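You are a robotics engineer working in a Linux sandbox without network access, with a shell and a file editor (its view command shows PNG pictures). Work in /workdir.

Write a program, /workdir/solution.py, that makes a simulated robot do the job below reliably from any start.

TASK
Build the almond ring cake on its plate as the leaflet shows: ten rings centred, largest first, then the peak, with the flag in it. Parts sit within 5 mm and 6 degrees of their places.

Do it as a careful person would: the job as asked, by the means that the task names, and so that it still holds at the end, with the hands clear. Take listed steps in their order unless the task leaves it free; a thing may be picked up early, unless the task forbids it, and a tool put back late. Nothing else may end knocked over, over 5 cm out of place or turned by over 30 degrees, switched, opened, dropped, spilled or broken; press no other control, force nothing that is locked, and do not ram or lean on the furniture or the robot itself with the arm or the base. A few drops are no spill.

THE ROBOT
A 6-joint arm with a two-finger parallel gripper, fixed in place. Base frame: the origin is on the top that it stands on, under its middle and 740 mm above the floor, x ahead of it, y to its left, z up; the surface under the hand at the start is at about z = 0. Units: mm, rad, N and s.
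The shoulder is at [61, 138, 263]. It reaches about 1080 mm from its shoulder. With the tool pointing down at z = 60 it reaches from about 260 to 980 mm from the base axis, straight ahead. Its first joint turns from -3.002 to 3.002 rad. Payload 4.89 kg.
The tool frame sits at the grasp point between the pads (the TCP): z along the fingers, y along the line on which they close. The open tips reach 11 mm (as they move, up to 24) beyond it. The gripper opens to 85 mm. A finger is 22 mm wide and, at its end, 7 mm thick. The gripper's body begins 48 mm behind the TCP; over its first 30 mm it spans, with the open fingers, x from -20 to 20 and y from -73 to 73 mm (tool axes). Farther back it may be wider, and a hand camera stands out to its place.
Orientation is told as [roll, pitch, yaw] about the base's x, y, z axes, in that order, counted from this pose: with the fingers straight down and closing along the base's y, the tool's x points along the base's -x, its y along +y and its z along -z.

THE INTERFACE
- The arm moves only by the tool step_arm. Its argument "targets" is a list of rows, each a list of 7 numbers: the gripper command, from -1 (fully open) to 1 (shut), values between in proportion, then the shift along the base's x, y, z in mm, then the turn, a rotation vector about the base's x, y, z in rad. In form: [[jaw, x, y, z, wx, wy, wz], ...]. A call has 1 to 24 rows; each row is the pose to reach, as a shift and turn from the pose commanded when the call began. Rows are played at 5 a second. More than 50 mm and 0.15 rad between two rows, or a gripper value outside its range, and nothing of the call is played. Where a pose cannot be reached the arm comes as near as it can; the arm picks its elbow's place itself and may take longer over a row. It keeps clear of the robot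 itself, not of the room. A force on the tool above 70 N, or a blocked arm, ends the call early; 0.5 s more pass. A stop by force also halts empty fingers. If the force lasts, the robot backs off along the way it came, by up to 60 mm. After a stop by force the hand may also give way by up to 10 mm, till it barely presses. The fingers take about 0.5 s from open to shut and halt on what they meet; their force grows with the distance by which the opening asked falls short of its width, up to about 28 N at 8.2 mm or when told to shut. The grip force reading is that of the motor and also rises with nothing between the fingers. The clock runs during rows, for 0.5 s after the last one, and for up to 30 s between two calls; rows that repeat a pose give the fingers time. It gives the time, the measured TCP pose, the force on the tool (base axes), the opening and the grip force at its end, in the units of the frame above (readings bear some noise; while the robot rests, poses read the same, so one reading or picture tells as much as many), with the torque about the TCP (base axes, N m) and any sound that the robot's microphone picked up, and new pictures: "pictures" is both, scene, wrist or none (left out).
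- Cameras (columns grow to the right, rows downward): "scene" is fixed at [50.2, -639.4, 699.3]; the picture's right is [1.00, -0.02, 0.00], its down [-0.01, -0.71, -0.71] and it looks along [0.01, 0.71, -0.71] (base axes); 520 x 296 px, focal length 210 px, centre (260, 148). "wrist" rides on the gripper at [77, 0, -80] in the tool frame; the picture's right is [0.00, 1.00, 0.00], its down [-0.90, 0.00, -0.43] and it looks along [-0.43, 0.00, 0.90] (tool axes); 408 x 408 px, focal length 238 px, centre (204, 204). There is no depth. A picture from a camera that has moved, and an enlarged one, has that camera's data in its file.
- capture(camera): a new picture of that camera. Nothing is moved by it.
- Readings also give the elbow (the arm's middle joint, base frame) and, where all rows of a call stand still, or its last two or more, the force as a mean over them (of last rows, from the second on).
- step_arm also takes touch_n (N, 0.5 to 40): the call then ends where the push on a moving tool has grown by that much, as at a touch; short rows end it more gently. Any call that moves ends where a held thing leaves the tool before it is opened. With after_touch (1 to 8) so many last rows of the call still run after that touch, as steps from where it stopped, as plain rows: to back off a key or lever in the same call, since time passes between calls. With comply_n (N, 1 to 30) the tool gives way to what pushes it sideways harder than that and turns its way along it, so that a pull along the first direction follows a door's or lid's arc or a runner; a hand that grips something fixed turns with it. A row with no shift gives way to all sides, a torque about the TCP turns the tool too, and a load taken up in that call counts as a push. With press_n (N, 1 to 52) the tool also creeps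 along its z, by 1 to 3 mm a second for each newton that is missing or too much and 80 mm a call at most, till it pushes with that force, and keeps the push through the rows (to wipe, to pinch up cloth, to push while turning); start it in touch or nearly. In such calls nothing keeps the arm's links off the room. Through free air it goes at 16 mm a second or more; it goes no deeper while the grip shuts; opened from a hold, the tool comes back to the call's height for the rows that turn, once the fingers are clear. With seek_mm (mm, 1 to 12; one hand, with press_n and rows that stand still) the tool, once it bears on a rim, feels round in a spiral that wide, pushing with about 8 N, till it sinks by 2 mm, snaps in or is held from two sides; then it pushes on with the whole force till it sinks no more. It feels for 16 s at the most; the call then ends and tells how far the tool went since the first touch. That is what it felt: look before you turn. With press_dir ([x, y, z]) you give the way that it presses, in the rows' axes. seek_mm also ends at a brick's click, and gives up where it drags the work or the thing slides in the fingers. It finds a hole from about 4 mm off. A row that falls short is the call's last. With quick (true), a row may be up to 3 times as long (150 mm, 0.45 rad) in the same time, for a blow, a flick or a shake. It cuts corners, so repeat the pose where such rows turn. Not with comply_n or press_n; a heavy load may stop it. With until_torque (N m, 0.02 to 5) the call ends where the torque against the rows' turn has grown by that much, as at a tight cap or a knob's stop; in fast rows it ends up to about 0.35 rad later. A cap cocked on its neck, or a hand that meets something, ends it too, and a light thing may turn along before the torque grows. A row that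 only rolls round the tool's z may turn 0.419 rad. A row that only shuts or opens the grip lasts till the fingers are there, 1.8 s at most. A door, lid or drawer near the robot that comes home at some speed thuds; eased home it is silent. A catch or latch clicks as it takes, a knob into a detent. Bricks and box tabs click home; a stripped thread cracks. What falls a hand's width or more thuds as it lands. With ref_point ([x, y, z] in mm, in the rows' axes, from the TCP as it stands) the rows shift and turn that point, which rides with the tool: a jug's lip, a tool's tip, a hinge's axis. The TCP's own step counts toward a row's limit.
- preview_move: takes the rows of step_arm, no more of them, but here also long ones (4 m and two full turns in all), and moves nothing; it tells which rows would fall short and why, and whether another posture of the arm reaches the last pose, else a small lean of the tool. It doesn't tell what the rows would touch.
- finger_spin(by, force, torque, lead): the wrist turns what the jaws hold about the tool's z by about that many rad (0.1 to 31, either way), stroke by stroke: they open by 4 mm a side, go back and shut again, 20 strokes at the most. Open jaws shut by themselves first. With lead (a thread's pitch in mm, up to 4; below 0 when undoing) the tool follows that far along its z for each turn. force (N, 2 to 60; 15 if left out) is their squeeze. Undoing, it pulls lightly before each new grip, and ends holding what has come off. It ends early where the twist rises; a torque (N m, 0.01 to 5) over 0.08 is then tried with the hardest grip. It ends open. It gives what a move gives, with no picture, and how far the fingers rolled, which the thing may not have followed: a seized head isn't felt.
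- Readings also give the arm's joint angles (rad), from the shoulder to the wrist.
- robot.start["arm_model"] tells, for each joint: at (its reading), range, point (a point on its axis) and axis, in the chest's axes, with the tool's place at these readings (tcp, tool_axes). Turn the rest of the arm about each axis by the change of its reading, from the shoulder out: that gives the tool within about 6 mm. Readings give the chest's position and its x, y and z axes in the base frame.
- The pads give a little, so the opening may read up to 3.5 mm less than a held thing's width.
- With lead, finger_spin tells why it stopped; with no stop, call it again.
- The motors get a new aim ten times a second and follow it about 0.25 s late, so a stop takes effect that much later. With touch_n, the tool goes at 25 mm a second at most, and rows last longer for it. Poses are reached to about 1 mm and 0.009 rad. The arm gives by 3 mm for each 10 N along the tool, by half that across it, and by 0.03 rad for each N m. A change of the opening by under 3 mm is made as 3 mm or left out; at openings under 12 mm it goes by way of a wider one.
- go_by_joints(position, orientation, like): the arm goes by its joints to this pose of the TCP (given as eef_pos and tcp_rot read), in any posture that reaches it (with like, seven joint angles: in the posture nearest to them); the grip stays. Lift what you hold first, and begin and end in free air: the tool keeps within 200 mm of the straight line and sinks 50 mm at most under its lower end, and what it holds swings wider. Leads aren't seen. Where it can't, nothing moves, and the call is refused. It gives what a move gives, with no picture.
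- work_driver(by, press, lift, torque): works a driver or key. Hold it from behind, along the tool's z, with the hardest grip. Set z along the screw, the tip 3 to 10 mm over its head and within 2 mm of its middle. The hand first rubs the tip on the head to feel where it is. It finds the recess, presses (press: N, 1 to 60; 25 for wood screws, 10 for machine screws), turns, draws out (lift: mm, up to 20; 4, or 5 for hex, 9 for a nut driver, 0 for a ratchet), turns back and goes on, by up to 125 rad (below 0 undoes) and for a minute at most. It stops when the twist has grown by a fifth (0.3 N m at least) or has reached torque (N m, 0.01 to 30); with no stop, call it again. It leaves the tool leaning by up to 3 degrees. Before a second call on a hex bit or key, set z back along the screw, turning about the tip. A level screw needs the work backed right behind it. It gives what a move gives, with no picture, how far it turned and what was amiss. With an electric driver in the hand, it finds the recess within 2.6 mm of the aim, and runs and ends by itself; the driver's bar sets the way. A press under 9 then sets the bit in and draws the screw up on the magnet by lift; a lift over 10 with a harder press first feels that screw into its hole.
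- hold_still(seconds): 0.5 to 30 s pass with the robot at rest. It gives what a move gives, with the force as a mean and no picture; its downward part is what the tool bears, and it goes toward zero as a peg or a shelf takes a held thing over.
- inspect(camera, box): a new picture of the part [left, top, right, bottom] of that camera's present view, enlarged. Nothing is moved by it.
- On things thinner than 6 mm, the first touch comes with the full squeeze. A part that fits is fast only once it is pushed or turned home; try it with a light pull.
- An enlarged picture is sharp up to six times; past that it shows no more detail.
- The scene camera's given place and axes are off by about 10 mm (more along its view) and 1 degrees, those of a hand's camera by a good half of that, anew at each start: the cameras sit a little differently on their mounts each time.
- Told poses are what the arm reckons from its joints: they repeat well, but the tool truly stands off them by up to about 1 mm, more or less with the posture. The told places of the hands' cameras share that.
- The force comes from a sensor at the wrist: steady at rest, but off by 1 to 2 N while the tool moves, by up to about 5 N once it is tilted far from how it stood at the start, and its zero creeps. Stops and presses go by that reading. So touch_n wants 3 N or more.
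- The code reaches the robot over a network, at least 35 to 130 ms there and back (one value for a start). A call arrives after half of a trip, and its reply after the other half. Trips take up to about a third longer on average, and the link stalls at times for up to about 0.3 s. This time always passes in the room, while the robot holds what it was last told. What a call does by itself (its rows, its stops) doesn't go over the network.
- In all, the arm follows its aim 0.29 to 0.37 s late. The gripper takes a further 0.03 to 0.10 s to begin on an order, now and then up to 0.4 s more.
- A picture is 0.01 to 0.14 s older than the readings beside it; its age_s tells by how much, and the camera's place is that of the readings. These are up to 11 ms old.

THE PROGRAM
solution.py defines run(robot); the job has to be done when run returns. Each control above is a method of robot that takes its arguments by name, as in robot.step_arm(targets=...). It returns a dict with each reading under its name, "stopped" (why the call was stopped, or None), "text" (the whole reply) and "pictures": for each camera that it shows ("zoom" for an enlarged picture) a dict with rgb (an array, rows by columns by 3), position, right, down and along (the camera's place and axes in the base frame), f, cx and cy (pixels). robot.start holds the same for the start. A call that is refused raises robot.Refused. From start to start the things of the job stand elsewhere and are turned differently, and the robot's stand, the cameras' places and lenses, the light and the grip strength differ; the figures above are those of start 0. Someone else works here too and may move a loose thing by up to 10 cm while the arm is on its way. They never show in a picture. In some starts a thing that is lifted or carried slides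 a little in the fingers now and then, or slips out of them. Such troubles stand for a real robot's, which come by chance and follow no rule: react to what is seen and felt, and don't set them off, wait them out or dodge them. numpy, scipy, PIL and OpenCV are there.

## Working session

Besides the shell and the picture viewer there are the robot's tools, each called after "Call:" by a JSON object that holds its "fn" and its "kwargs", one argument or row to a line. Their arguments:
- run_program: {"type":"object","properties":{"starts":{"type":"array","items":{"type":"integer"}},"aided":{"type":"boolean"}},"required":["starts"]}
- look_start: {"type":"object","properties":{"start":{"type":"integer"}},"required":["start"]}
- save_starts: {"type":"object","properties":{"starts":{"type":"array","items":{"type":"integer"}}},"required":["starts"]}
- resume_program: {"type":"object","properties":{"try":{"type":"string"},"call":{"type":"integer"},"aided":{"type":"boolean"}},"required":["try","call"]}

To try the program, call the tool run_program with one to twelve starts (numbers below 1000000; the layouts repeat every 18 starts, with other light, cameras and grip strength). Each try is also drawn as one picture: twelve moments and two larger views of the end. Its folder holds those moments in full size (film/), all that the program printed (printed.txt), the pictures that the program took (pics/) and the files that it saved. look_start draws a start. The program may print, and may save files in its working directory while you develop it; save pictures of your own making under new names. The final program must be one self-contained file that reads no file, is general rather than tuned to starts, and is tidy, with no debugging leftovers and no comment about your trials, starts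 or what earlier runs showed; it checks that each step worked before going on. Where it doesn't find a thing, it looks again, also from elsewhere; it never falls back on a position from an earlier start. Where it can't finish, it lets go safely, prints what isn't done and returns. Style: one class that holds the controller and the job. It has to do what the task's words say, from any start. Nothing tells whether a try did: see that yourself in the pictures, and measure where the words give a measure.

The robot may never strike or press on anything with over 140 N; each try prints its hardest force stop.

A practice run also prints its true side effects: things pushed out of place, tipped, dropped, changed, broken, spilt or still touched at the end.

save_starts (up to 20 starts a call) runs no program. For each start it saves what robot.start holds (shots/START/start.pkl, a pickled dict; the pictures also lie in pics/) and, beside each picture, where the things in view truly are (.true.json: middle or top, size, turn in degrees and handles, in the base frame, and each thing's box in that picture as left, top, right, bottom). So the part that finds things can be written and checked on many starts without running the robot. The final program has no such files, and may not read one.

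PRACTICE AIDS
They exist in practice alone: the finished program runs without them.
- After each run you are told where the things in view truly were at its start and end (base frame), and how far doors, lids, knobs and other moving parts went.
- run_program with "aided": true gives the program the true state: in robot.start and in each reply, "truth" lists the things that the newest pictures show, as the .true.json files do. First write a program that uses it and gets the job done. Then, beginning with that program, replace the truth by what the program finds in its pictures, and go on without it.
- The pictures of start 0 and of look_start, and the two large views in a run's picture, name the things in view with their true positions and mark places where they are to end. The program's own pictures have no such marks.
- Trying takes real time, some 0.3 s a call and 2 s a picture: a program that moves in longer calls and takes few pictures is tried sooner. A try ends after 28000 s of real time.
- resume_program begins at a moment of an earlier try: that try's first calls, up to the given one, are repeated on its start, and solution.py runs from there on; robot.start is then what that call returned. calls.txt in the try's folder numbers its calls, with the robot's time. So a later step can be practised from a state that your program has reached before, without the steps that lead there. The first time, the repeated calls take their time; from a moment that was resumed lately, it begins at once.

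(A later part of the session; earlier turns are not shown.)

```bash
cd /workdir; cat src/c_eye.py
```

```text
    # ------------------------------------------------------------------ pictures

    def snap(self):
        return self.make_view(self.robot.capture(camera="wrist")["pictures"]["wrist"])

    def make_view(self, picture):
        told = camera_pose(picture)
        red, green, blue = np.moveaxis(picture["rgb"] * self.gains, 2, 0)
        colours = np.dstack([np.minimum(red - blue, 2.5 * (green - blue)),
                             red - 2 * green + blue, blue - red])
        return Record(told=told, focal=picture["f"], colours=colours, red=red,
                      centre=np.array([picture["cx"], picture["cy"]]) - 0.5,
                      hand=told @ self.hand_in_camera, opening=self.reading["opening"])

    def camera(self, view):
        return view.told @ self.mount

    def project(self, view, points):
        seen = local(self.camera(view), points)
        return seen[..., :2] / np.maximum(seen[..., 2:], 1.0) * view.focal + view.centre

    def unproject(self, view, pixel, height):
        camera = self.camera(view)
        ray = camera[:3, :3] @ np.append((np.asarray(pixel) - view.centre) / view.focal, 1)
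        return camera[:3, 3] + ray * (height - camera[2, 3]) / min(ray[2], -0.05)

    def mask(self, view, hulls):
        """A picture that is zero within the hulls of point sets, and one elsewhere."""
        free = np.ones(view.red.shape, np.float32)
        for points in hulls:
            pixels = np.clip(self.project(view, points), -9999, 9999).astype(np.int32)
            cv2.fillConvexPoly(free, cv2.convexHull(pixels), 0)
        return free

    def free_of_hand(self, view):
        return self.mask(view, [carry_over(view.hand, box) for box in hand_boxes(view.opening)])

    def table_colours(self, view):
        """The view's colours without the hand and the leaflet's drawings."""
        free = self.free_of_hand(view)
        if self.leaflet is not None:
            sheet = grid((-LEAFLET_HALF, LEAFLET_HALF), [0], [0])
            sheet = carry_over(self.leaflet, np.vstack([sheet, sheet + LEAFLET_LENGTH * LEAFLET_SLOPE]))
            if local(self.camera(view), sheet)[:, 2].min() > 10:
                free *= self.mask(view, [sheet])
        return view.colours * free[..., None]

    def plan_view(self, view, image, corner, size, cell, height):
        """The image as it would lie on a level plane, in cells counted from a corner."""
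        xs, ys = np.meshgrid(np.arange(size) * cell + corner[0], np.arange(size) * cell + corner[1])
        return sample(image, self.project(view, np.dstack([xs, ys, np.full(xs.shape, height)])))

    def viewpoint(self, target, distance, yaw, lean, side):
        """A clear tool pose that has the target in plain sight, turned as nearly as can be as asked."""
        heading = np.arctan2(*(target - self.arm.base)[1::-1])
        choices = sorted(itertools.product((0, 0.4, -0.4, 0.9, -0.9, 1.5, -1.5), (0, 0.15, 0.3, 0.45, 0.6),
                                           (0, 50, 120)), key=lambda c: abs(c[0]) + 3 * c[1] + c[2] / 40)
        hands = []
        for turn, outward, farther in choices:
            hand = spin(heading, -outward) @ spin(yaw + turn, lean + SIGHT_UPRIGHT, side) @ TOOL_DOWN
            hand[:3, 3] = target - hand[:3, :3] @ (CAMERA_AT + (distance + farther) * CLEAR_SIGHT)
            hands.append(hand)
        return next((hand for hand, room in zip(hands, self.clearance(hands)) if room > 22), None)

    def look(self, *sights):
        """Pictures for (target, distance, yaw, lean, side), as far as the arm gets to take them."""
        views = []
        for sight in sights:
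            hand = self.viewpoint(*sight)
            way = None if hand is None else self.route(self.hand, hand)
            if way is not None:
                self.play(way)
                views.append(self.snap())
        return views

    # ------------------------------------------------------------------ fitting outlines

    def stands_out(self, part, eye, points, channels):
        """Which lines of sight pass by the other baked parts, against which no outline would show."""
        free = np.ones(len(points), bool)
        sight = unit(points - eye)
        for other in self.things(but=part) + [self.held] * (self.held not in (None, part)):
            middle = other.pose[:3, 3] + RING_HEIGHT / 2 * UP - eye
            depths = sight @ middle
            near = free & (channels != RED) & (middle @ middle - depths ** 2 < (other.radius + 8) ** 2)
            if other.kind in ("ring", "peak") and near.any():
                depths = depths[near, None] + np.arange(-other.radius - 8, other.radius + 8, 3.0)
                probes = eye + sight[near, None] * depths[..., None]
                free[near] = (part_distance(other, probes, exact=True) > 0).all(1)
        return free

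    def edges(self, view, part, frame, reach):
        """Seeks the part's outline in a view, up to reach on either side of where frame puts it."""
        eye = self.camera(view)[:3, 3]
        model, normals, channels = outline(part, local(frame, eye))
        points, normals = carry_over(frame, model), normals @ frame[:3, :3].T
        pixel = max(local(self.camera(view), frame[:3, 3])[2], 40) / view.focal
        half = int(np.ceil(max(reach / pixel, 1.5) * 2))
        offsets = np.arange(-half - 6, half + 7) * pixel / 2
        pixels = self.project(view, points[:, None] + normals[:, None] * offsets[:, None])
        free = sample(self.free_of_hand(view), pixels) > 0.99
        rows = np.arange(len(points))
        values = sample(view.colours, pixels)[rows, :, channels]
        if part.kind in ("ring", "peak"):
            values = ndimage.grey_closing(values, (1, int(3.0 / pixel) | 1))      # fills in the icing
        if part is self.plate:
            width = max(2.0, 2.4 / pixel)
            drop = -ndimage.gaussian_filter1d(values, width, axis=1, order=2) * width ** 2
            plain = drop > 3.5
        else:
            drop = -ndimage.gaussian_filter1d(values, 1.5, axis=1, order=1) * 5
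            plain = (drop > 14) & (np.roll(ndimage.maximum_filter1d(values, 5, axis=1), 3, axis=1) > 40)
        usable = ndimage.minimum_filter1d(free, 9, axis=1)
        seen = usable[:, half + 6].copy()
        seen[seen] = self.stands_out(part, eye, (points + 2.5 * pixel * normals)[seen], channels[seen])
        crest = (drop >= np.roll(drop, 1, axis=1)) & (drop >= np.roll(drop, -1, axis=1))
        strength = np.where(usable & crest & plain, drop, 0)
        strength *= 1 - 0.5 * (offsets / offsets[-7]) ** 2
        best = strength[:, 6:-6].argmax(1) + 6
        before, at, after = (drop[rows, best + shift] for shift in (-1, 0, 1))
        fine = np.clip((before - after) / (2 * np.minimum(before - 2 * at + after, -1e-6)), -0.5, 0.5)
        found = seen & (strength[rows, best] > 0)
        places = points + normals * (offsets[best] + fine * pixel / 2)[:, None]
        return Record(model=model[found], normals=normals[found], places=places[found], pixel=pixel,
                      seen=seen.sum(), total=len(points), view=view)

    @staticmethod
    def misses(edges, frame):
        return ((edges.places - carry_over(frame, edges.model)) * edges.normals).sum(1)

    def agreement(self, part, view, frame):
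        """How many outline points a view could show, and how many of them it does show."""
        edges = self.edges(view, part, frame, 2.0)
        close = abs(self.misses(edges, frame)) < 0.45 + 0.6 * edges.pixel
        return edges.seen, close.sum()

    def fit(self, part, views, start, reach, doubt):
        """The pose near start that fits the views best, and how much of its outline they bear out.

        A held part moves about the pinch, in the tool's axes, and looks squashed between the pads.
        """
        pivot, prior, firmness = pose(start[:3, 3]), np.zeros(7), np.maximum(doubt, 1e-5) ** -2.0
        if part is self.held:
            pivot = views[0].hand @ pose((tip_reach(views[0].opening) - 5) * UP)
            prior[6] = 2 * doubt[6]
        elif part is not self.flag:
            pivot, firmness[5] = start, 1e10        # a turn about a round part's axis does not show
        state = prior.copy()

        def placed(squash):
            return pivot @ np.diag([1, 1 - squash, 1, 1]) @ pose(state[:3], state[3:6]) @ np.linalg.inv(pivot) @ start

        for span in (reach, reach * 0.6, max(reach * 0.3, 2.0), 2.0):
            found = [self.edges(view, part, placed(state[6]), span) for view in views]
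            for _ in range(3):
                frame = placed(state[6])
                matrix, vector = np.diag(firmness), (prior - state) * firmness
                for edges in found:
                    misses, normals = self.misses(edges, frame), edges.normals @ pivot[:3, :3]
                    arms = local(pivot, carry_over(frame, edges.model)) - state[:3]
                    slopes = np.column_stack([normals, np.cross(arms, normals), -(arms * normals)[:, 1]])
                    scale = 0.2 * span + 0.3 * edges.pixel
                    weights = 0.1 / scale ** 2 / (1 + (misses / scale) ** 2)
                    matrix += slopes.T @ (slopes * weights[:, None])
                    vector += slopes.T @ (misses * weights)
                state += np.linalg.solve(matrix, vector)
        seen, met = np.sum([self.agreement(part, view, placed(state[6])) for view in views], axis=0)
        return Record(pose=placed(0.0), seen=seen, share=met / max(seen, 40))

    # ------------------------------------------------------------------ finding things

    def round_guesses(self, part, view, height):
        """Places on a level where the view shows something like this round part."""
        cell, eye = 2.0, self.camera(view)[:3, 3]
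        size = int(2.3 * (eye[2] - height) / cell)
        corner = self.unproject(view, view.centre * (1, 0.7), height)[:2] - size * cell / 2
        plate = part.kind == "plate"
        image = self.table_colours(view)[..., BLUE if plate else BAKED]
        plan = self.plan_view(view, image, corner, size, cell, height + (0 if plate else 9))
        inner, outer = -20 if part is self.peak else part.radius - RING_WALL, part.radius
        if plate:
            plan = 5 * np.clip(cv2.morphologyEx(plan, cv2.MORPH_TOPHAT, np.ones((5, 5), np.uint8)), 0, 30)
            inner, outer = PLATE_LINE - 3, PLATE_LINE + 3
        steps = np.arange(-(outer // cell) - 6, outer // cell + 7) * cell
        radius = np.hypot(*np.meshgrid(steps, steps))
        on = (radius >= inner) & (radius <= outer)
        off = (radius >= inner - 9) & (radius <= outer + 9) & ((radius < inner - 2) | (radius > outer + 2))
        response = cv2.filter2D(plan, -1, on / on.sum() - off / off.sum())
        guesses = []
        for _ in range(3):
            row, column = np.unravel_index(response.argmax(), response.shape)
            if response[row, column] < 18:
                break
            guesses.append(pose((corner[0] + column * cell, corner[1] + row * cell, height)))
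            cv2.circle(response, (int(column), int(row)), 8, 0, -1)
        return guesses

    def flag_guesses(self, view, views, heights):
        """Poses, lying or standing, that put the flag's cloth on a red patch of one of the views."""
        red = cv2.GaussianBlur(self.table_colours(view)[..., RED], (0, 0), 1.0)
        patches = cv2.morphologyEx((red > 55).astype(np.uint8), cv2.MORPH_CLOSE, np.ones((9, 9), np.uint8))
        _, _, stats, middles = cv2.connectedComponentsWithStats(patches)
        largest = np.argsort(-stats[1:, cv2.CC_STAT_AREA])[:3] + 1
        attitudes = [(0, 0)] + list(itertools.product((-np.pi / 2, np.pi / 2), (-0.4, 0, 0.4)))
        turns = np.array([spin(yaw, 0, tip) @ spin(roll)
                          for yaw in np.radians(range(0, 360, 8)) for tip, roll in attitudes])
        marks = ((RED, 1, grid((7, 21, 29), [0], (19, 34))),
                 (RED, -1, np.vstack([grid([14], [0], (19, 26.5, 34)), grid((7, 25), [0], (10, 26.5, 43))])),
                 (BAKED, 1, grid([0], [0], (-20, -13, -3, 3))),
                 (BAKED, -0.5, grid((-8, 8), [0], (-20, -14))))
        images = [cv2.GaussianBlur(each.colours, (0, 0), 1.0) for each in views]
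        scored = []
        for middle, height in itertools.product(middles[largest], heights):
            frames = turns.copy()
            frames[:, :3, 3] = self.unproject(view, middle, height) - turns[:, :3, :3] @ CLOTH_MIDDLE
            score = np.where(frames[:, 2, 3] > 0, 0.0, -np.inf)
            for (channel, sign, points), (each, image) in itertools.product(marks, zip(views, images)):
                places = points @ frames[:, :3, :3].transpose(0, 2, 1) + frames[:, None, :3, 3]
                score += sign * np.clip(sample(image, self.project(each, places))[..., channel], 0, 150).mean(1)
            scored += [(score[index], frames[index]) for index in np.argsort(-score)[:2]]
        return [frame for _, frame in sorted(scored, key=lambda pair: -pair[0])[:3]]

    def showing(self, views, frame):
        """Those of the views whose picture takes in a place."""
        return [view for view in views
                if (abs(self.project(view, frame[:3, 3]) - view.centre) < view.centre).all()]

    def spot(self, part, views, levels=(BOARD_TOP,)):
        """Fits for a part that lies on one of the levels or near its last place, the best first."""
        guesses = [] if part.pose is None else [part.pose]
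        for view in views:
            if part.kind == "flag":
                heights = [level + up for level in levels for up in (-4, 4, 14)]
                heights.append(HOLDER_TOP + BEAD_HALF + CLOTH_MIDDLE[2])
                heights += [carry_over(frame, CLOTH_MIDDLE)[2] for frame in guesses[:1]]
                guesses += self.flag_guesses(view, views, heights)
                continue
            for guess in (guess for level in levels for guess in self.round_guesses(part, view, level)):
                if all(np.linalg.norm(guess[:3, 3] - other[:3, 3]) > 5 for other in guesses):
                    guesses.append(guess)
        fits = []
        for guess in guesses:
            showing = self.showing(views, guess)
            if showing:
                doubt = FLAT if part is self.plate else ANYHOW if len(showing) > 1 else LEVEL
                fits.append(self.fit(part, showing, guess, 4.0 if part is self.flag else 8.0, doubt))
        return sorted((fit for fit in fits if self.possible(part, fit.pose)), key=lambda fit: -fit.share)

    def possible(self, part, frame):
        """Whether a part could be there without sinking into the table, the plate or the cake."""
        if part is self.plate:
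            return True
        body = carry_over(frame, part.body[:, :3])
        gaps = [part_distance(other, body, exact=True) for other in [self.plate] + self.parts[:self.level]
                if other is not part]
        return (np.min(gaps + [body[:, 2]], axis=0) - part.body[:, 3]).min() > -6

    def find_leaflet(self, views):
        """Finds the leaflet by its rows of brown drawings between blank gutters."""
        cell, size, pad = 7.0, 290, 45
        corner = np.array([-450.0, -1015.0])
        images = [cv2.GaussianBlur(np.clip(view.colours[..., BAKED], 0, 70), (0, 0), 1.5) for view in views]
        plans = {way: [self.plan_view(view, image, corner, size, cell, way * LEAFLET_SLOPE[2])
                       for view, image in zip(views, images)] for way in LEAFLET_DRAWINGS}
        masks = {way: [self.plan_view(view, self.free_of_hand(view), corner, size, cell, way * LEAFLET_SLOPE[2])
                       for view in views] for way in LEAFLET_DRAWINGS}

        def shifted(plan, shift):
            column, row = np.round(shift[:2] / cell).astype(int) + pad
            return plan[..., row:row + size - 2 * pad, column:column + size - 2 * pad]

        inks = {way: np.array(plans[way]) * masks[way] for way in plans}
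        blanks = {way: np.where(np.array(masks[way]) > 0.99, plans[way], 70).astype(np.float32) for way in plans}
        best, leaflet = 0.0, None
        for yaw in np.radians(np.arange(0, 360, 2.5)):
            turn, score = spin(yaw)[:3, :3], 0.0
            gutter = turn[:, 0] * LEAFLET_GUTTER
            for way, xs in LEAFLET_DRAWINGS.items():
                for x in xs:
                    place = turn @ (way * LEAFLET_SLOPE + (x, 0, 0))
                    blank = np.maximum(shifted(blanks[way], place - gutter), shifted(blanks[way], place + gutter))
                    score = score + np.maximum((shifted(inks[way], place) - blank).max(0), 0)
            if score.max() > best:
                row, column = np.unravel_index(score.argmax(), score.shape)
                best, leaflet = score.max(), pose((*(corner + (np.array([column, row]) + pad) * cell), 0)) @ spin(yaw)
        return leaflet if best > 15 * sum(len(xs) for xs in LEAFLET_DRAWINGS.values()) else None

    def find_holder(self, views):
        """Notes the flag's wooden holder, known by its black hole, if it stands near the flag."""
        cell, size = 0.5, 320
        corner = self.flag.pose[:2, 3] - size * cell / 2
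        darkness = np.inf
        for view in views:
            plan = self.plan_view(view, view.red * self.free_of_hand(view), corner, size, cell, HOLDER_TOP)
            around = cv2.morphologyEx(plan, cv2.MORPH_CLOSE, cv2.getStructuringElement(cv2.MORPH_ELLIPSE, (17, 17)))
            darkness = np.minimum(darkness, cv2.GaussianBlur((around - plan) / (around + 10), (0, 0), 2))
        xs, ys = np.meshgrid(np.arange(size) * cell + corner[0], np.arange(size) * cell + corner[1])
        places = np.dstack([xs, ys, np.full(xs.shape, HOLDER_TOP - 10)])
        for part in self.things():
            darkness[part_distance(part, places) < 6] = 0
        row, column = np.unravel_index(darkness.argmax(), darkness.shape)
        if darkness[row, column] > 0.3:
            holder = places[row, column] + np.outer((-4, 3), UP)
            self.snags = np.vstack([self.snags, balls(holder, HOLDER_RADIUS + 0.5)])

    def calibrate(self, views):
        """Finds the camera's mount, and the plate, from views of the plate; tells how well they agree."""
        self.mount = np.eye(4)
        starts = [self.spot(self.plate, [view], [PLATE_TOP]) for view in views]
        if not all(starts):
            return 0.0
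        starts = [fits[0].pose for fits in starts]
        doubt = np.array([100, 100, 1.5, 6, 6, 6, 0.015, 0.015, 0.015])
        state = np.zeros(9)
        origin = np.append(starts[0][:2, 3], PLATE_TOP)
        for scale in (3.0, 0.5, 0.3):
            matrix, vector = np.diag(doubt ** -2), -state / doubt ** 2
            frame = pose(origin + state[:3])
            for view, start in zip(views, starts):
                edges = self.edges(view, self.plate, start if scale > 1 else frame, 2.5)
                camera, misses = self.camera(view), self.misses(edges, frame)
                normals = edges.normals @ camera[:3, :3]
                slopes = np.hstack([edges.normals, -normals, -np.cross(local(camera, edges.places), normals)])
                weights = 0.3 / (1 + (misses / scale) ** 2) / min(scale, 0.5) ** 2
                matrix += slopes.T @ (slopes * weights[:, None])
                vector += slopes.T @ (misses * weights)
            state += np.linalg.solve(matrix, vector)
            self.mount = pose(state[3:6], state[6:])
        self.plate.pose = pose(origin + state[:3])
        counts = np.array([self.agreement(self.plate, view, self.plate.pose) for view in views])
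        return (counts[:, 1] / np.maximum(counts[:, 0], 50)).min()
```

```bash
cd /workdir; cat src/d_job.py
```

```text
    # ------------------------------------------------------------------ the first look, the leaflet

    def overview(self, places, swing=0.0):
        """Pictures of the work top from high up."""
        return self.look(*[(self.arm.base * (1, 1, 0) + spin(heading + swing)[:3, 0] * distance, 560, yaw, 0, 0)
                           for heading, distance, yaw in places])

    def survey(self):
        """Finds leaflet and plate, calibrates the camera, makes room for the arm, finds the parts."""
        self.rise(max(SAFE_HEIGHT - self.hand[2, 3], 1), 40)
        views = []
        for swing in (0.0, 0.3, 0.6):
            views += self.overview(AHEAD, swing)
            leaflet = self.find_leaflet(views)
            plates = [fit for fit in self.spot(self.plate, views, [PLATE_TOP]) if fit.share > 0.2]
            if plates and leaflet is not None:
                break
        else:
            raise LookupError("the plate or the leaflet is not to be seen")
        self.note_leaflet(leaflet)
        self.plate.pose = pose((*plates[0].pose[:2, 3], PLATE_TOP))
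        for turn in (0.0, 0.3, -0.3):
            middle = self.plate.pose[:3, 3]
            close = self.look(*[(middle + (0, aside, 0), distance, yaw + turn, lean, side)
                                for aside, distance, yaw, lean, side in CALIBRATION])
            if len(close) > 4 and self.calibrate(close) > SURE:
                break
        else:
            raise LookupError("the pictures of the plate do not agree")
        self.recheck_leaflet(views, 0.0)
        self.leaflet_home = self.leaflet
        views = self.make_room() or views
        self.take_stock(views + self.overview(TO_THE_RIGHT), self.parts)
        self.first_places = [part.pose[:3, 3].copy() for part in self.things()
                             if part.kind == "ring" and tilt_of(part.pose) < 0.1]

    def recheck_leaflet(self, views, slack):
        leaflet = self.find_leaflet(views)
        if leaflet is not None and np.linalg.norm((leaflet - self.leaflet)[:3, 3]) > slack:
            self.note_leaflet(leaflet)

    def shift_leaflet(self, by):
        """Takes the leaflet by its top edge, moves it along itself just off the table, and looks."""
        edge = self.leaflet @ pose(LEAFLET_LENGTH * LEAFLET_SLOPE) @ spin(0, 0, -np.pi / 6)
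        way, back = pose(by * self.leaflet[:3, 0]), pose((0, 0, -70))
        grips = np.array([edge @ spin(0, lean) @ spin(turn) @ TOOL_DOWN
                          for lean in (0, 0.2, -0.2, 0.4, -0.4, 0.6, -0.6) for turn in (0, np.pi)])
        grips = grips[np.min([self.clearance(hands @ back, 60) for hands in (grips, way @ grips)], 0) > 15]
        grips = grips[self.posture(grips).able & self.posture(way @ grips).able]
        if not len(grips):
            raise LookupError("the leaflet is in the arm's way and cannot be taken")
        grip = grips[abs(self.posture(grips[:2]).angles[:, 3]).argmin()]
        self.opening = 60.0
        self.travel(grip @ back)
        if not self.move(grip, 5.0, 4.0):
            self.set_opening(0, 4)
            self.move(pose(3 * UP) @ grip, 2.0)
            self.move(pose(3 * UP) @ way @ grip, 5.0, 6.0)
            self.move(pose(-3 * UP) @ self.hand, 1.5, 4.0)
            self.note_leaflet(pose((self.hand - grip)[:3, 3] * (1, 1, 0)) @ self.leaflet)
            self.set_opening(60.0, 4)
        self.move(self.hand @ back, 12.0)
        self.opening = FULLY_OPEN
        views = self.overview(AHEAD)
        self.recheck_leaflet(views, 15.0)
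        return views

    def make_room(self):
        """Moves the leaflet out of the shoulder's sweep; gives the pictures taken after that."""
        views = []
        for _ in range(3):
            if self.least_swing <= -np.pi:
                break
            views = self.shift_leaflet(min(range(-300, 301, 3), key=lambda by: (
                self.swing_limit(self.leaflet @ pose((by, 0, 0)), 10.0), abs(by))))
        return views

    def put_leaflet_back(self):
        for _ in range(3):
            by = local(self.leaflet, self.leaflet_home[:3, 3])[0]
            if abs(by) < 20:
                break
            self.shift_leaflet(by)

    # ------------------------------------------------------------------ keeping track of the parts

    def seat(self, part):
        """The point where a part belongs."""
        if part is self.flag:
            return carry_over(self.peak.pose, (PEAK_HEIGHT + BEAD_HALF) * UP)
        return self.plate.pose[:3, 3] + part.seat * UP

    def seated(self, part, slack):
        off = part.pose[:3, 3] - self.seat(part)
        return np.hypot(off[0], off[1]) < slack and abs(off[2]) < 3.5 and tilt_of(part.pose) < 0.09

    def on_plate(self, part, beyond=0.0):
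        return np.linalg.norm((part.pose - self.plate.pose)[:2, 3]) < PLATE_RADIUS + beyond

    def loose(self):
        return [part for part in self.parts[self.level:] if part is not self.held]

    def take_stock(self, views, parts):
        """Notes where the views show the parts; each place goes to the part that fits it best."""
        finds = [(fit, part) for part in parts for fit in self.spot(part, views) if fit.share > LIKELY]
        taken = []
        for fit, part in sorted(finds, key=lambda find: -find[0].share):
            rivals = [other for other in taken if other is part or self.flag not in (part, other)
                      and np.linalg.norm((other.pose - fit.pose)[:3, 3]) < 12]
            if not rivals:
                part.pose = fit.pose
                taken.append(part)

    def levels(self, part):
        """The heights on which a part may lie."""
        return sorted({BOARD_TOP, PLATE_TOP, max(round(part.pose[2, 3]), 0)})

    def close_look(self, part, yaw):
        """Measures a part near its last known place; tells whether it is there."""
        target = carry_over(part.pose, 10 * UP)
        sides = (0.6, 0.0, -0.6) if self.on_plate(part) else (0.5, 0.0)
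        views = self.look(*[(target, 150 + 1.5 * min(part.radius, 70), yaw, 0.0, side) for side in sides])
        if len(views) < 2:
            return False
        found = self.fit(part, views, part.pose, 5.0, ANYHOW)
        if found.share < CERTAIN:
            found = max([found] + self.spot(part, views, self.levels(part)), key=lambda fit: fit.share)
        if found.share < SURE:
            return False
        moved = np.linalg.norm((found.pose - part.pose)[:3, 3]) > 25
        part.pose = found.pose
        if moved:
            return self.close_look(part, yaw)
        if not self.seated(part, 5.0):
            self.check_neighbours(part, views)
        return True

    def check_neighbours(self, part, views):
        """Brings up to date the places of the loose parts round a part."""
        missing = []
        for other in self.loose():
            showing = [] if other is part or other.pose is None else self.showing(views, other.pose)
            if showing:
                found = self.fit(other, showing, other.pose, 6.0, ANYHOW if len(showing) > 1 else LEVEL)
                if found.share > SURE:
                    other.pose = found.pose
                elif found.seen > 60:
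                    missing.append(other)
        self.take_stock(views, missing)
        if part is self.flag:
            self.find_holder(views)

    def locate(self, part):
        """Finds a part: where it was, else round that place, else anywhere on the work top."""
        for attempt, yaw in enumerate((0.0, 1.2, -1.2, 0.0, 0.6)):
            if attempt == 1 and part.pose is not None:
                views = self.look(*[(part.pose[:3, 3], 400, yaw, 0.0, side) for side in (0.4, -0.4)])
                fits = self.spot(part, views, self.levels(part))
                if fits and fits[0].share > LIKELY:
                    part.pose = fits[0].pose
            elif attempt > 1 or part.pose is None:
                self.take_stock(self.overview(AHEAD + TO_THE_RIGHT, 0.2 * yaw), self.loose())
            if part.pose is not None and self.close_look(part, yaw):
                return
        raise LookupError(f"the {part.name} is not to be found")

    def inspect_cake(self):
        """Looks at the cake from all sides; goes back to the first part that is out of its place."""
        target = self.plate.pose[:3, 3] + self.level * RING_HEIGHT / 2 * UP
        views = self.look(*[(target, 300, *angles) for angles in ALL_SIDES])
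        plates = [fit for fit in self.spot(self.plate, views, [PLATE_TOP]) if fit.share > SURE]
        if not plates:
            raise RuntimeError("the plate is not to be seen")
        shift = (plates[0].pose - self.plate.pose)[:3, 3] * (1, 1, 0)
        for part in [self.plate] + self.parts[:self.level]:
            part.pose = pose(shift) @ part.pose
        for level, part in reversed(list(enumerate(self.parts[:self.level]))):
            found = self.fit(part, views, part.pose, 6.0, ANYHOW if level == self.level - 1 else LEVEL)
            if found.share > SURE:
                part.pose = found.pose
            if not self.seated(part, 4.5) or (found.share < LIKELY and level == self.level - 1):
                self.level = level
        self.cake_in_doubt = False

    def lying_on(self, part):
        """Loose parts that rest on this one."""
        body = carry_over(part.pose, part.body[:, :3])
        above = []
        for other in self.loose():
            if other is not part and other.pose is not None:
                touching = part_distance(other, body) < part.body[:, 3] + 3
                if touching.any() and part_distance(other, body + 10 * UP).min() < part.body[:, 3].max() - 5:
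                    above.append(other)
        return above

    # ------------------------------------------------------------------ taking a part

    def round_grips(self, part):
        """Large rings are taken by the wall, small ones and the peak across."""
        if part.radius >= 40:
            hole = np.sqrt((part.radius - RING_WALL) ** 2 - (FINGER_WIDTH / 2) ** 2)
            width, play = part.radius - hole, 14
            offsets = (part.radius - width / 2, width / 2 - part.radius)
        else:
            width, play, offsets = 2 * part.radius, 18, (0,)
        for yaw, offset, tilt in itertools.product(np.radians(range(0, 360, 15)), offsets, TILTS):
            frame = part.pose @ spin(yaw) @ pose((0, offset, 8))
            for depth in (5.5, 3.0):
                yield Record(hand=pinch(frame, tilt, width, depth), width=width,
                             opening=min(width + play, FULLY_OPEN), cost=3 * abs(tilt) + 5.5 - depth)

    def flag_grips(self, flag):
        """The flag is taken by its bead: across the pole if it lies, beside the cloth if it stands."""
        lying = tilt_of(flag.pose) > 0.7
        along = flag.pose[:3, 2 if lying else 0]
        width = 2 * BEAD_RADIUS
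        for turn, skew, tilt, play in itertools.product((0, np.pi), (0, 0.15, -0.15), TILTS, (14, 8)):
            frame = pose(flag.pose[:3, 3]) @ spin(np.arctan2(along[1], along[0]) + turn + skew)
            yield Record(hand=pinch(frame, tilt, width, 4.8), width=width, opening=width + play,
                         cost=3 * abs(tilt) + 6 * abs(skew) + 0.1 * (14 - play))

    def choose_grip(self, part):
        """The grip with the most room for fingers and arm, and from which the part can be seated."""
        grips = list(self.flag_grips(part) if part is self.flag else self.round_grips(part))
        hands = np.array([grip.hand for grip in grips])
        wide = max(grip.opening for grip in grips)
        arm_room = np.minimum(self.clearance(hands, wide, at_work=True),
                              self.clearance(pose(HOVER * UP) @ hands, wide, at_work=True))
        twists = self.posture(hands).angles[:, 3]
        floor = min((carry_over(part.pose, part.body[:, :3])[:, 2] - part.body[:, 3]).min(), BOARD_TOP)
        choices = []
        for grip, room, twist in zip(grips, arm_room, twists):
            if room < 4:
                continue
            fingers = finger_balls(grip.opening)
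            centres = carry_over(grip.hand, fingers[:, :3])
            way = centres + np.array([0, 8, 16, 26])[:, None, None] * UP
            gap = (self.distance_from_things(way, but=part) - fingers[:, 3]).min()
            if gap > -1 and (centres[:, 2] - fingers[:, 3]).min() > floor:
                choices.append((grip.cost + 0.15 * abs(twist) + 3 * max(1 - gap / 10, 0) ** 2
                                + 2 * max(1 - room / 45, 0) ** 2, grip))
        choices = [grip for _, grip in sorted(choices, key=lambda choice: choice[0])]
        if not choices:
            raise RuntimeError(f"there is no room to grip the {part.name}")
        if part is self.flag and self.level == len(self.parts) - 1:
            for grip in choices[:12]:
                if self.setting(pose(self.seat(part)), np.linalg.inv(grip.hand) @ part.pose) is not None:
                    return grip
        return choices[0]

    def pick(self, part):
        grip = self.choose_grip(part)
        grip.hold = np.linalg.inv(grip.hand) @ part.pose
        self.opening = grip.opening
        self.travel(pose(HOVER * UP) @ grip.hand)
        found = self.fit(part, [self.snap()], part.pose, 6.0, LEVEL)
        if found.seen > 40 and (found.share < LIKELY or np.linalg.norm((found.pose - part.pose)[:3, 3]) > 3):
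            raise RuntimeError(f"the {part.name} has moved")
        if self.lower(grip.hand, 3.0) > 2.0:
            tips = carry_over(self.hand, grid([0], (-1, 1), [0]) * (self.opening / 2 + 3.5)
                              + tip_reach(self.opening) * UP)
            self.snags = np.vstack([self.snags, balls(tips, 2.0)])
            raise RuntimeError(f"something is in the way of the fingers at the {part.name}")
        self.squeeze(part, grip.width)
        if not self.holding() or self.reading["opening"] > grip.width + 4:
            self.set_opening(grip.opening)
            raise RuntimeError(f"the fingers missed the {part.name}")
        self.held, self.hold = part, grip.hold
        slip = local(self.hand, grip.hand[:3, 3])
        self.hold[:3, 3] += slip * (1, 0, 1)
        self.rise(LIFT)

    def squeeze(self, part, width):
        """Closes the fingers: firmly on the wooden flag, gently on a baked part."""
        short = 6.0 if part is self.flag else 2.3 if width < 25 else 3.4
        for attempt in range(4):
            self.set_opening(width - short)
            force = self.reading["gripper_force"]
            if part is self.flag or GENTLE[0] <= force <= GENTLE[1] or attempt == 3:
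                return
            short += np.clip((np.mean(GENTLE) - force) / 2.6, -2.0, 1.5)
            self.set_opening(self.reading["opening"] + 4)

    def lower(self, goal, step):
        """Goes down to a pose, the last of the way by feel; tells how far above it the tool stops."""
        near = pose(min(8.0, (self.hand - goal)[2, 3]) * UP) @ goal
        self.play(self.line(self.hand, near, 5.0) + self.line(near, goal, step) + [goal], TOUCH)
        return self.hand[2, 3] - goal[2, 3]

    # ------------------------------------------------------------------ setting a part down

    def measure_hold(self, view):
        """Finds how the part sits in the fingers; tells whether it has slid."""
        part = self.held
        part.pose = start = view.hand @ self.hold
        doubt = PINCHED_FLAG if part is self.flag else PINCHED_CAKE
        found = self.fit(part, [view], start, 3.0, doubt)
        if found.share < CERTAIN:
            pinch_point = view.hand @ pose((tip_reach(view.opening) - 5) * UP)
            starts = [pinch_point @ pose((x, 0, z), (0, turn, 0)) @ np.linalg.inv(pinch_point) @ start
                      for x, z, turn in itertools.product((-5, 0, 5), (0, 5), (-0.2, 0, 0.2))]
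            found = max([found] + [self.fit(part, [view], each, 5.0, doubt) for each in starts],
                        key=lambda fit: fit.share)
        slides = carry_over(found.pose, part.body[:, :3]) - carry_over(start, part.body[:, :3])
        if found.share < SURE or np.linalg.norm(slides, axis=1).mean() < (0.7 if part is self.flag else 1.8):
            return False
        part.pose, self.hold = found.pose, np.linalg.inv(view.hand) @ found.pose
        return True

    def setting(self, target, hold):
        """The best tool pose that sets a part, held so, on target, turned anyhow about the upright."""
        hands = np.array([pose(target[:3, 3]) @ spin(yaw) @ pose(-target[:3, 3]) @ target @ np.linalg.inv(hold)
                          for yaw in np.radians(range(0, 360, 10))])
        back = hands @ pose((0, 0, -HOVER))
        room = np.min([self.clearance(each, at_work=True) for each in (hands, back, pose(HOVER * UP) @ hands)], 0)
        angles = self.posture(hands).angles
        cost = (0.15 * abs(angles - self.posture(self.hand[None]).angles).sum(1) + 0.15 * abs(angles[:, 3])
                + abs(angles[:, 2]) + 4 * np.maximum(1 - room / 70, 0) ** 2)
        return hands[np.where(room > 8, cost, np.inf).argmin()] if room.max() > 8 else None

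    def bring(self, target, height):
        """Carries the held part over a target; gives the tool pose that sets it there, and a view."""
        for _ in range(4):
            goal = self.setting(target, self.hold)
            if goal is None:
                raise RuntimeError(f"the {self.held.name} cannot be set down as it is held")
            self.travel(pose(height * UP) @ goal)
            target, view = goal @ self.hold, self.snap()
            if not self.measure_hold(view):
                break
        return target @ np.linalg.inv(self.hold), view

    def release(self):
        part = self.held
        part.pose, self.held = self.hand @ self.hold, None
        self.set_opening(self.reading["opening"] + 12)
        if part is self.flag:
            self.move(self.hand @ pose((0, 0, -HOVER)), 8.0)
        else:
            self.rise(HOVER)

    def put_on_cake(self):
        """Lets the part go just above its seat, so that nothing presses on the cake."""
        part = self.held
        seat = self.seat(part)
        away = ((self.hand @ self.hold)[:3, 3] - seat) * (1, 1, 0)
        beside = PLATE_RADIUS + part.radius + 12
        if np.linalg.norm(away) > beside + 30:
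            self.travel(pose(unit(away) * beside - away) @ self.hand)
        self.measure_hold(self.snap())
        pin = -PIN_END - BEAD_HALF if part is self.flag else 0.0
        goal, view = self.bring(pose(seat), max(APPROACH, pin + 12))
        plate = self.fit(self.plate, [view], self.plate.pose, 5.0, LEVEL)
        if plate.seen > 40 and (plate.share < LIKELY or np.linalg.norm((plate.pose - self.plate.pose)[:2, 3]) > 3):
            self.cake_in_doubt = True
            raise RuntimeError("the plate has moved")
        if self.lower(pose((6.0 if pin else LET_GO) * UP) @ goal, 1.6) > 6:
            self.cake_in_doubt |= self.tries > 2
            raise RuntimeError(f"the {part.name} met something above its place")
        self.release()

    def free_place(self, part):
        """A spot on the work top with room for a part; by choice one where a ring has lain."""
        places = np.array([(a + b) / 2 for a, b in itertools.combinations_with_replacement(self.first_places, 2)])
        between = np.array([a is not b for a, b in itertools.combinations_with_replacement(self.first_places, 2)])
        room = self.distance_from_things(places + 8 * UP) - part.radius
        for other in self.things():
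            room = np.minimum(room, np.linalg.norm((places - other.pose[:3, 3])[:, :2], axis=1)
                              - other.radius - part.radius)
        reach = np.linalg.norm((places - self.arm.base)[:, :2], axis=1)
        way = np.linalg.norm(places - self.hand[:3, 3], axis=1)
        return places[np.argmax(np.minimum(room, 40) - 20 * between - way / 30 - abs(reach - 600) / 15)]

    def put_aside(self):
        part = self.held
        place, attitude = self.free_place(part), np.eye(4)
        if part is self.flag:
            self.measure_hold(self.snap())
            now = self.hand @ self.hold
            attitude = righted(now @ spin(0, 0, -np.pi / 2 * np.sign(now[2, 1] or 1))) @ spin(
                0, 0, np.pi / 2 * np.sign(now[2, 1] or 1))
            attitude[:3, 3] = BEAD_RADIUS * UP
        goal, _ = self.bring(pose(place) @ attitude, APPROACH)
        self.lower(pose(LET_GO * UP) @ goal, 1.6)
        self.release()

    # ------------------------------------------------------------------ the job

    def advance(self):
        """Counts the next part if it is in its place, else does the next step towards that."""
        part = self.parts[self.level]
        self.tries += 1
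        if self.held is None:
            self.opening = FULLY_OPEN
            self.locate(part)
            if self.seated(part, min(2.5 + 0.25 * self.tries, 4.0)) and not self.cake_in_doubt:
                self.level, self.tries = self.level + 1, 0
                return
            if self.cake_in_doubt and (self.seated(part, 5.0) or not self.on_plate(part)):
                self.inspect_cake()
                return
            off = part.pose[:3, 3] - self.seat(part)
            self.cake_in_doubt |= self.on_plate(part) and (np.linalg.norm(off) > 8)
            while self.lying_on(part):
                part = self.lying_on(part)[0]
            self.pick(part)
        part = self.parts[self.level]
        if self.held is part and not self.cake_in_doubt and self.setting(pose(self.seat(part)), self.hold) is not None:
            self.put_on_cake()
        else:
            self.put_aside()

    def build(self):
        for _ in range(120):
            try:
                if self.level < len(self.parts):
                    self.advance()
                    continue
                self.inspect_cake()
                if self.level == len(self.parts):
                    return
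            except RuntimeError as trouble:
                print(f"Trying again: {trouble}.")
                self.rise(LIFT)
            if self.tries > 20:
                break
        raise LookupError("it will not stay in its place")

    def attempt(self, step):
        try:
            step()
        except (LookupError, RuntimeError, self.robot.Refused) as trouble:
            print(f"Stopped: {trouble}.")
            return False
        return True

    def work(self):
        """Does the job, or as much of it as can be done, and leaves the hand empty and clear."""
        if self.attempt(self.survey):
            self.attempt(self.build)
        if self.held is not None and not self.attempt(self.put_aside):
            self.held = None
            self.set_opening(FULLY_OPEN)
        if self.leaflet_home is not None and not self.attempt(self.put_leaflet_back):
            print("Not done: the leaflet is not back in its place.")
        self.attempt(lambda: self.rise(max(SAFE_HEIGHT - self.hand[2, 3], 1), 30))
        if self.level < len(self.parts):
            print("Not done: " + ", ".join(part.name for part in self.parts[self.level:]) + ".")


def run(robot):
    CakeBuilder(robot).work()
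```

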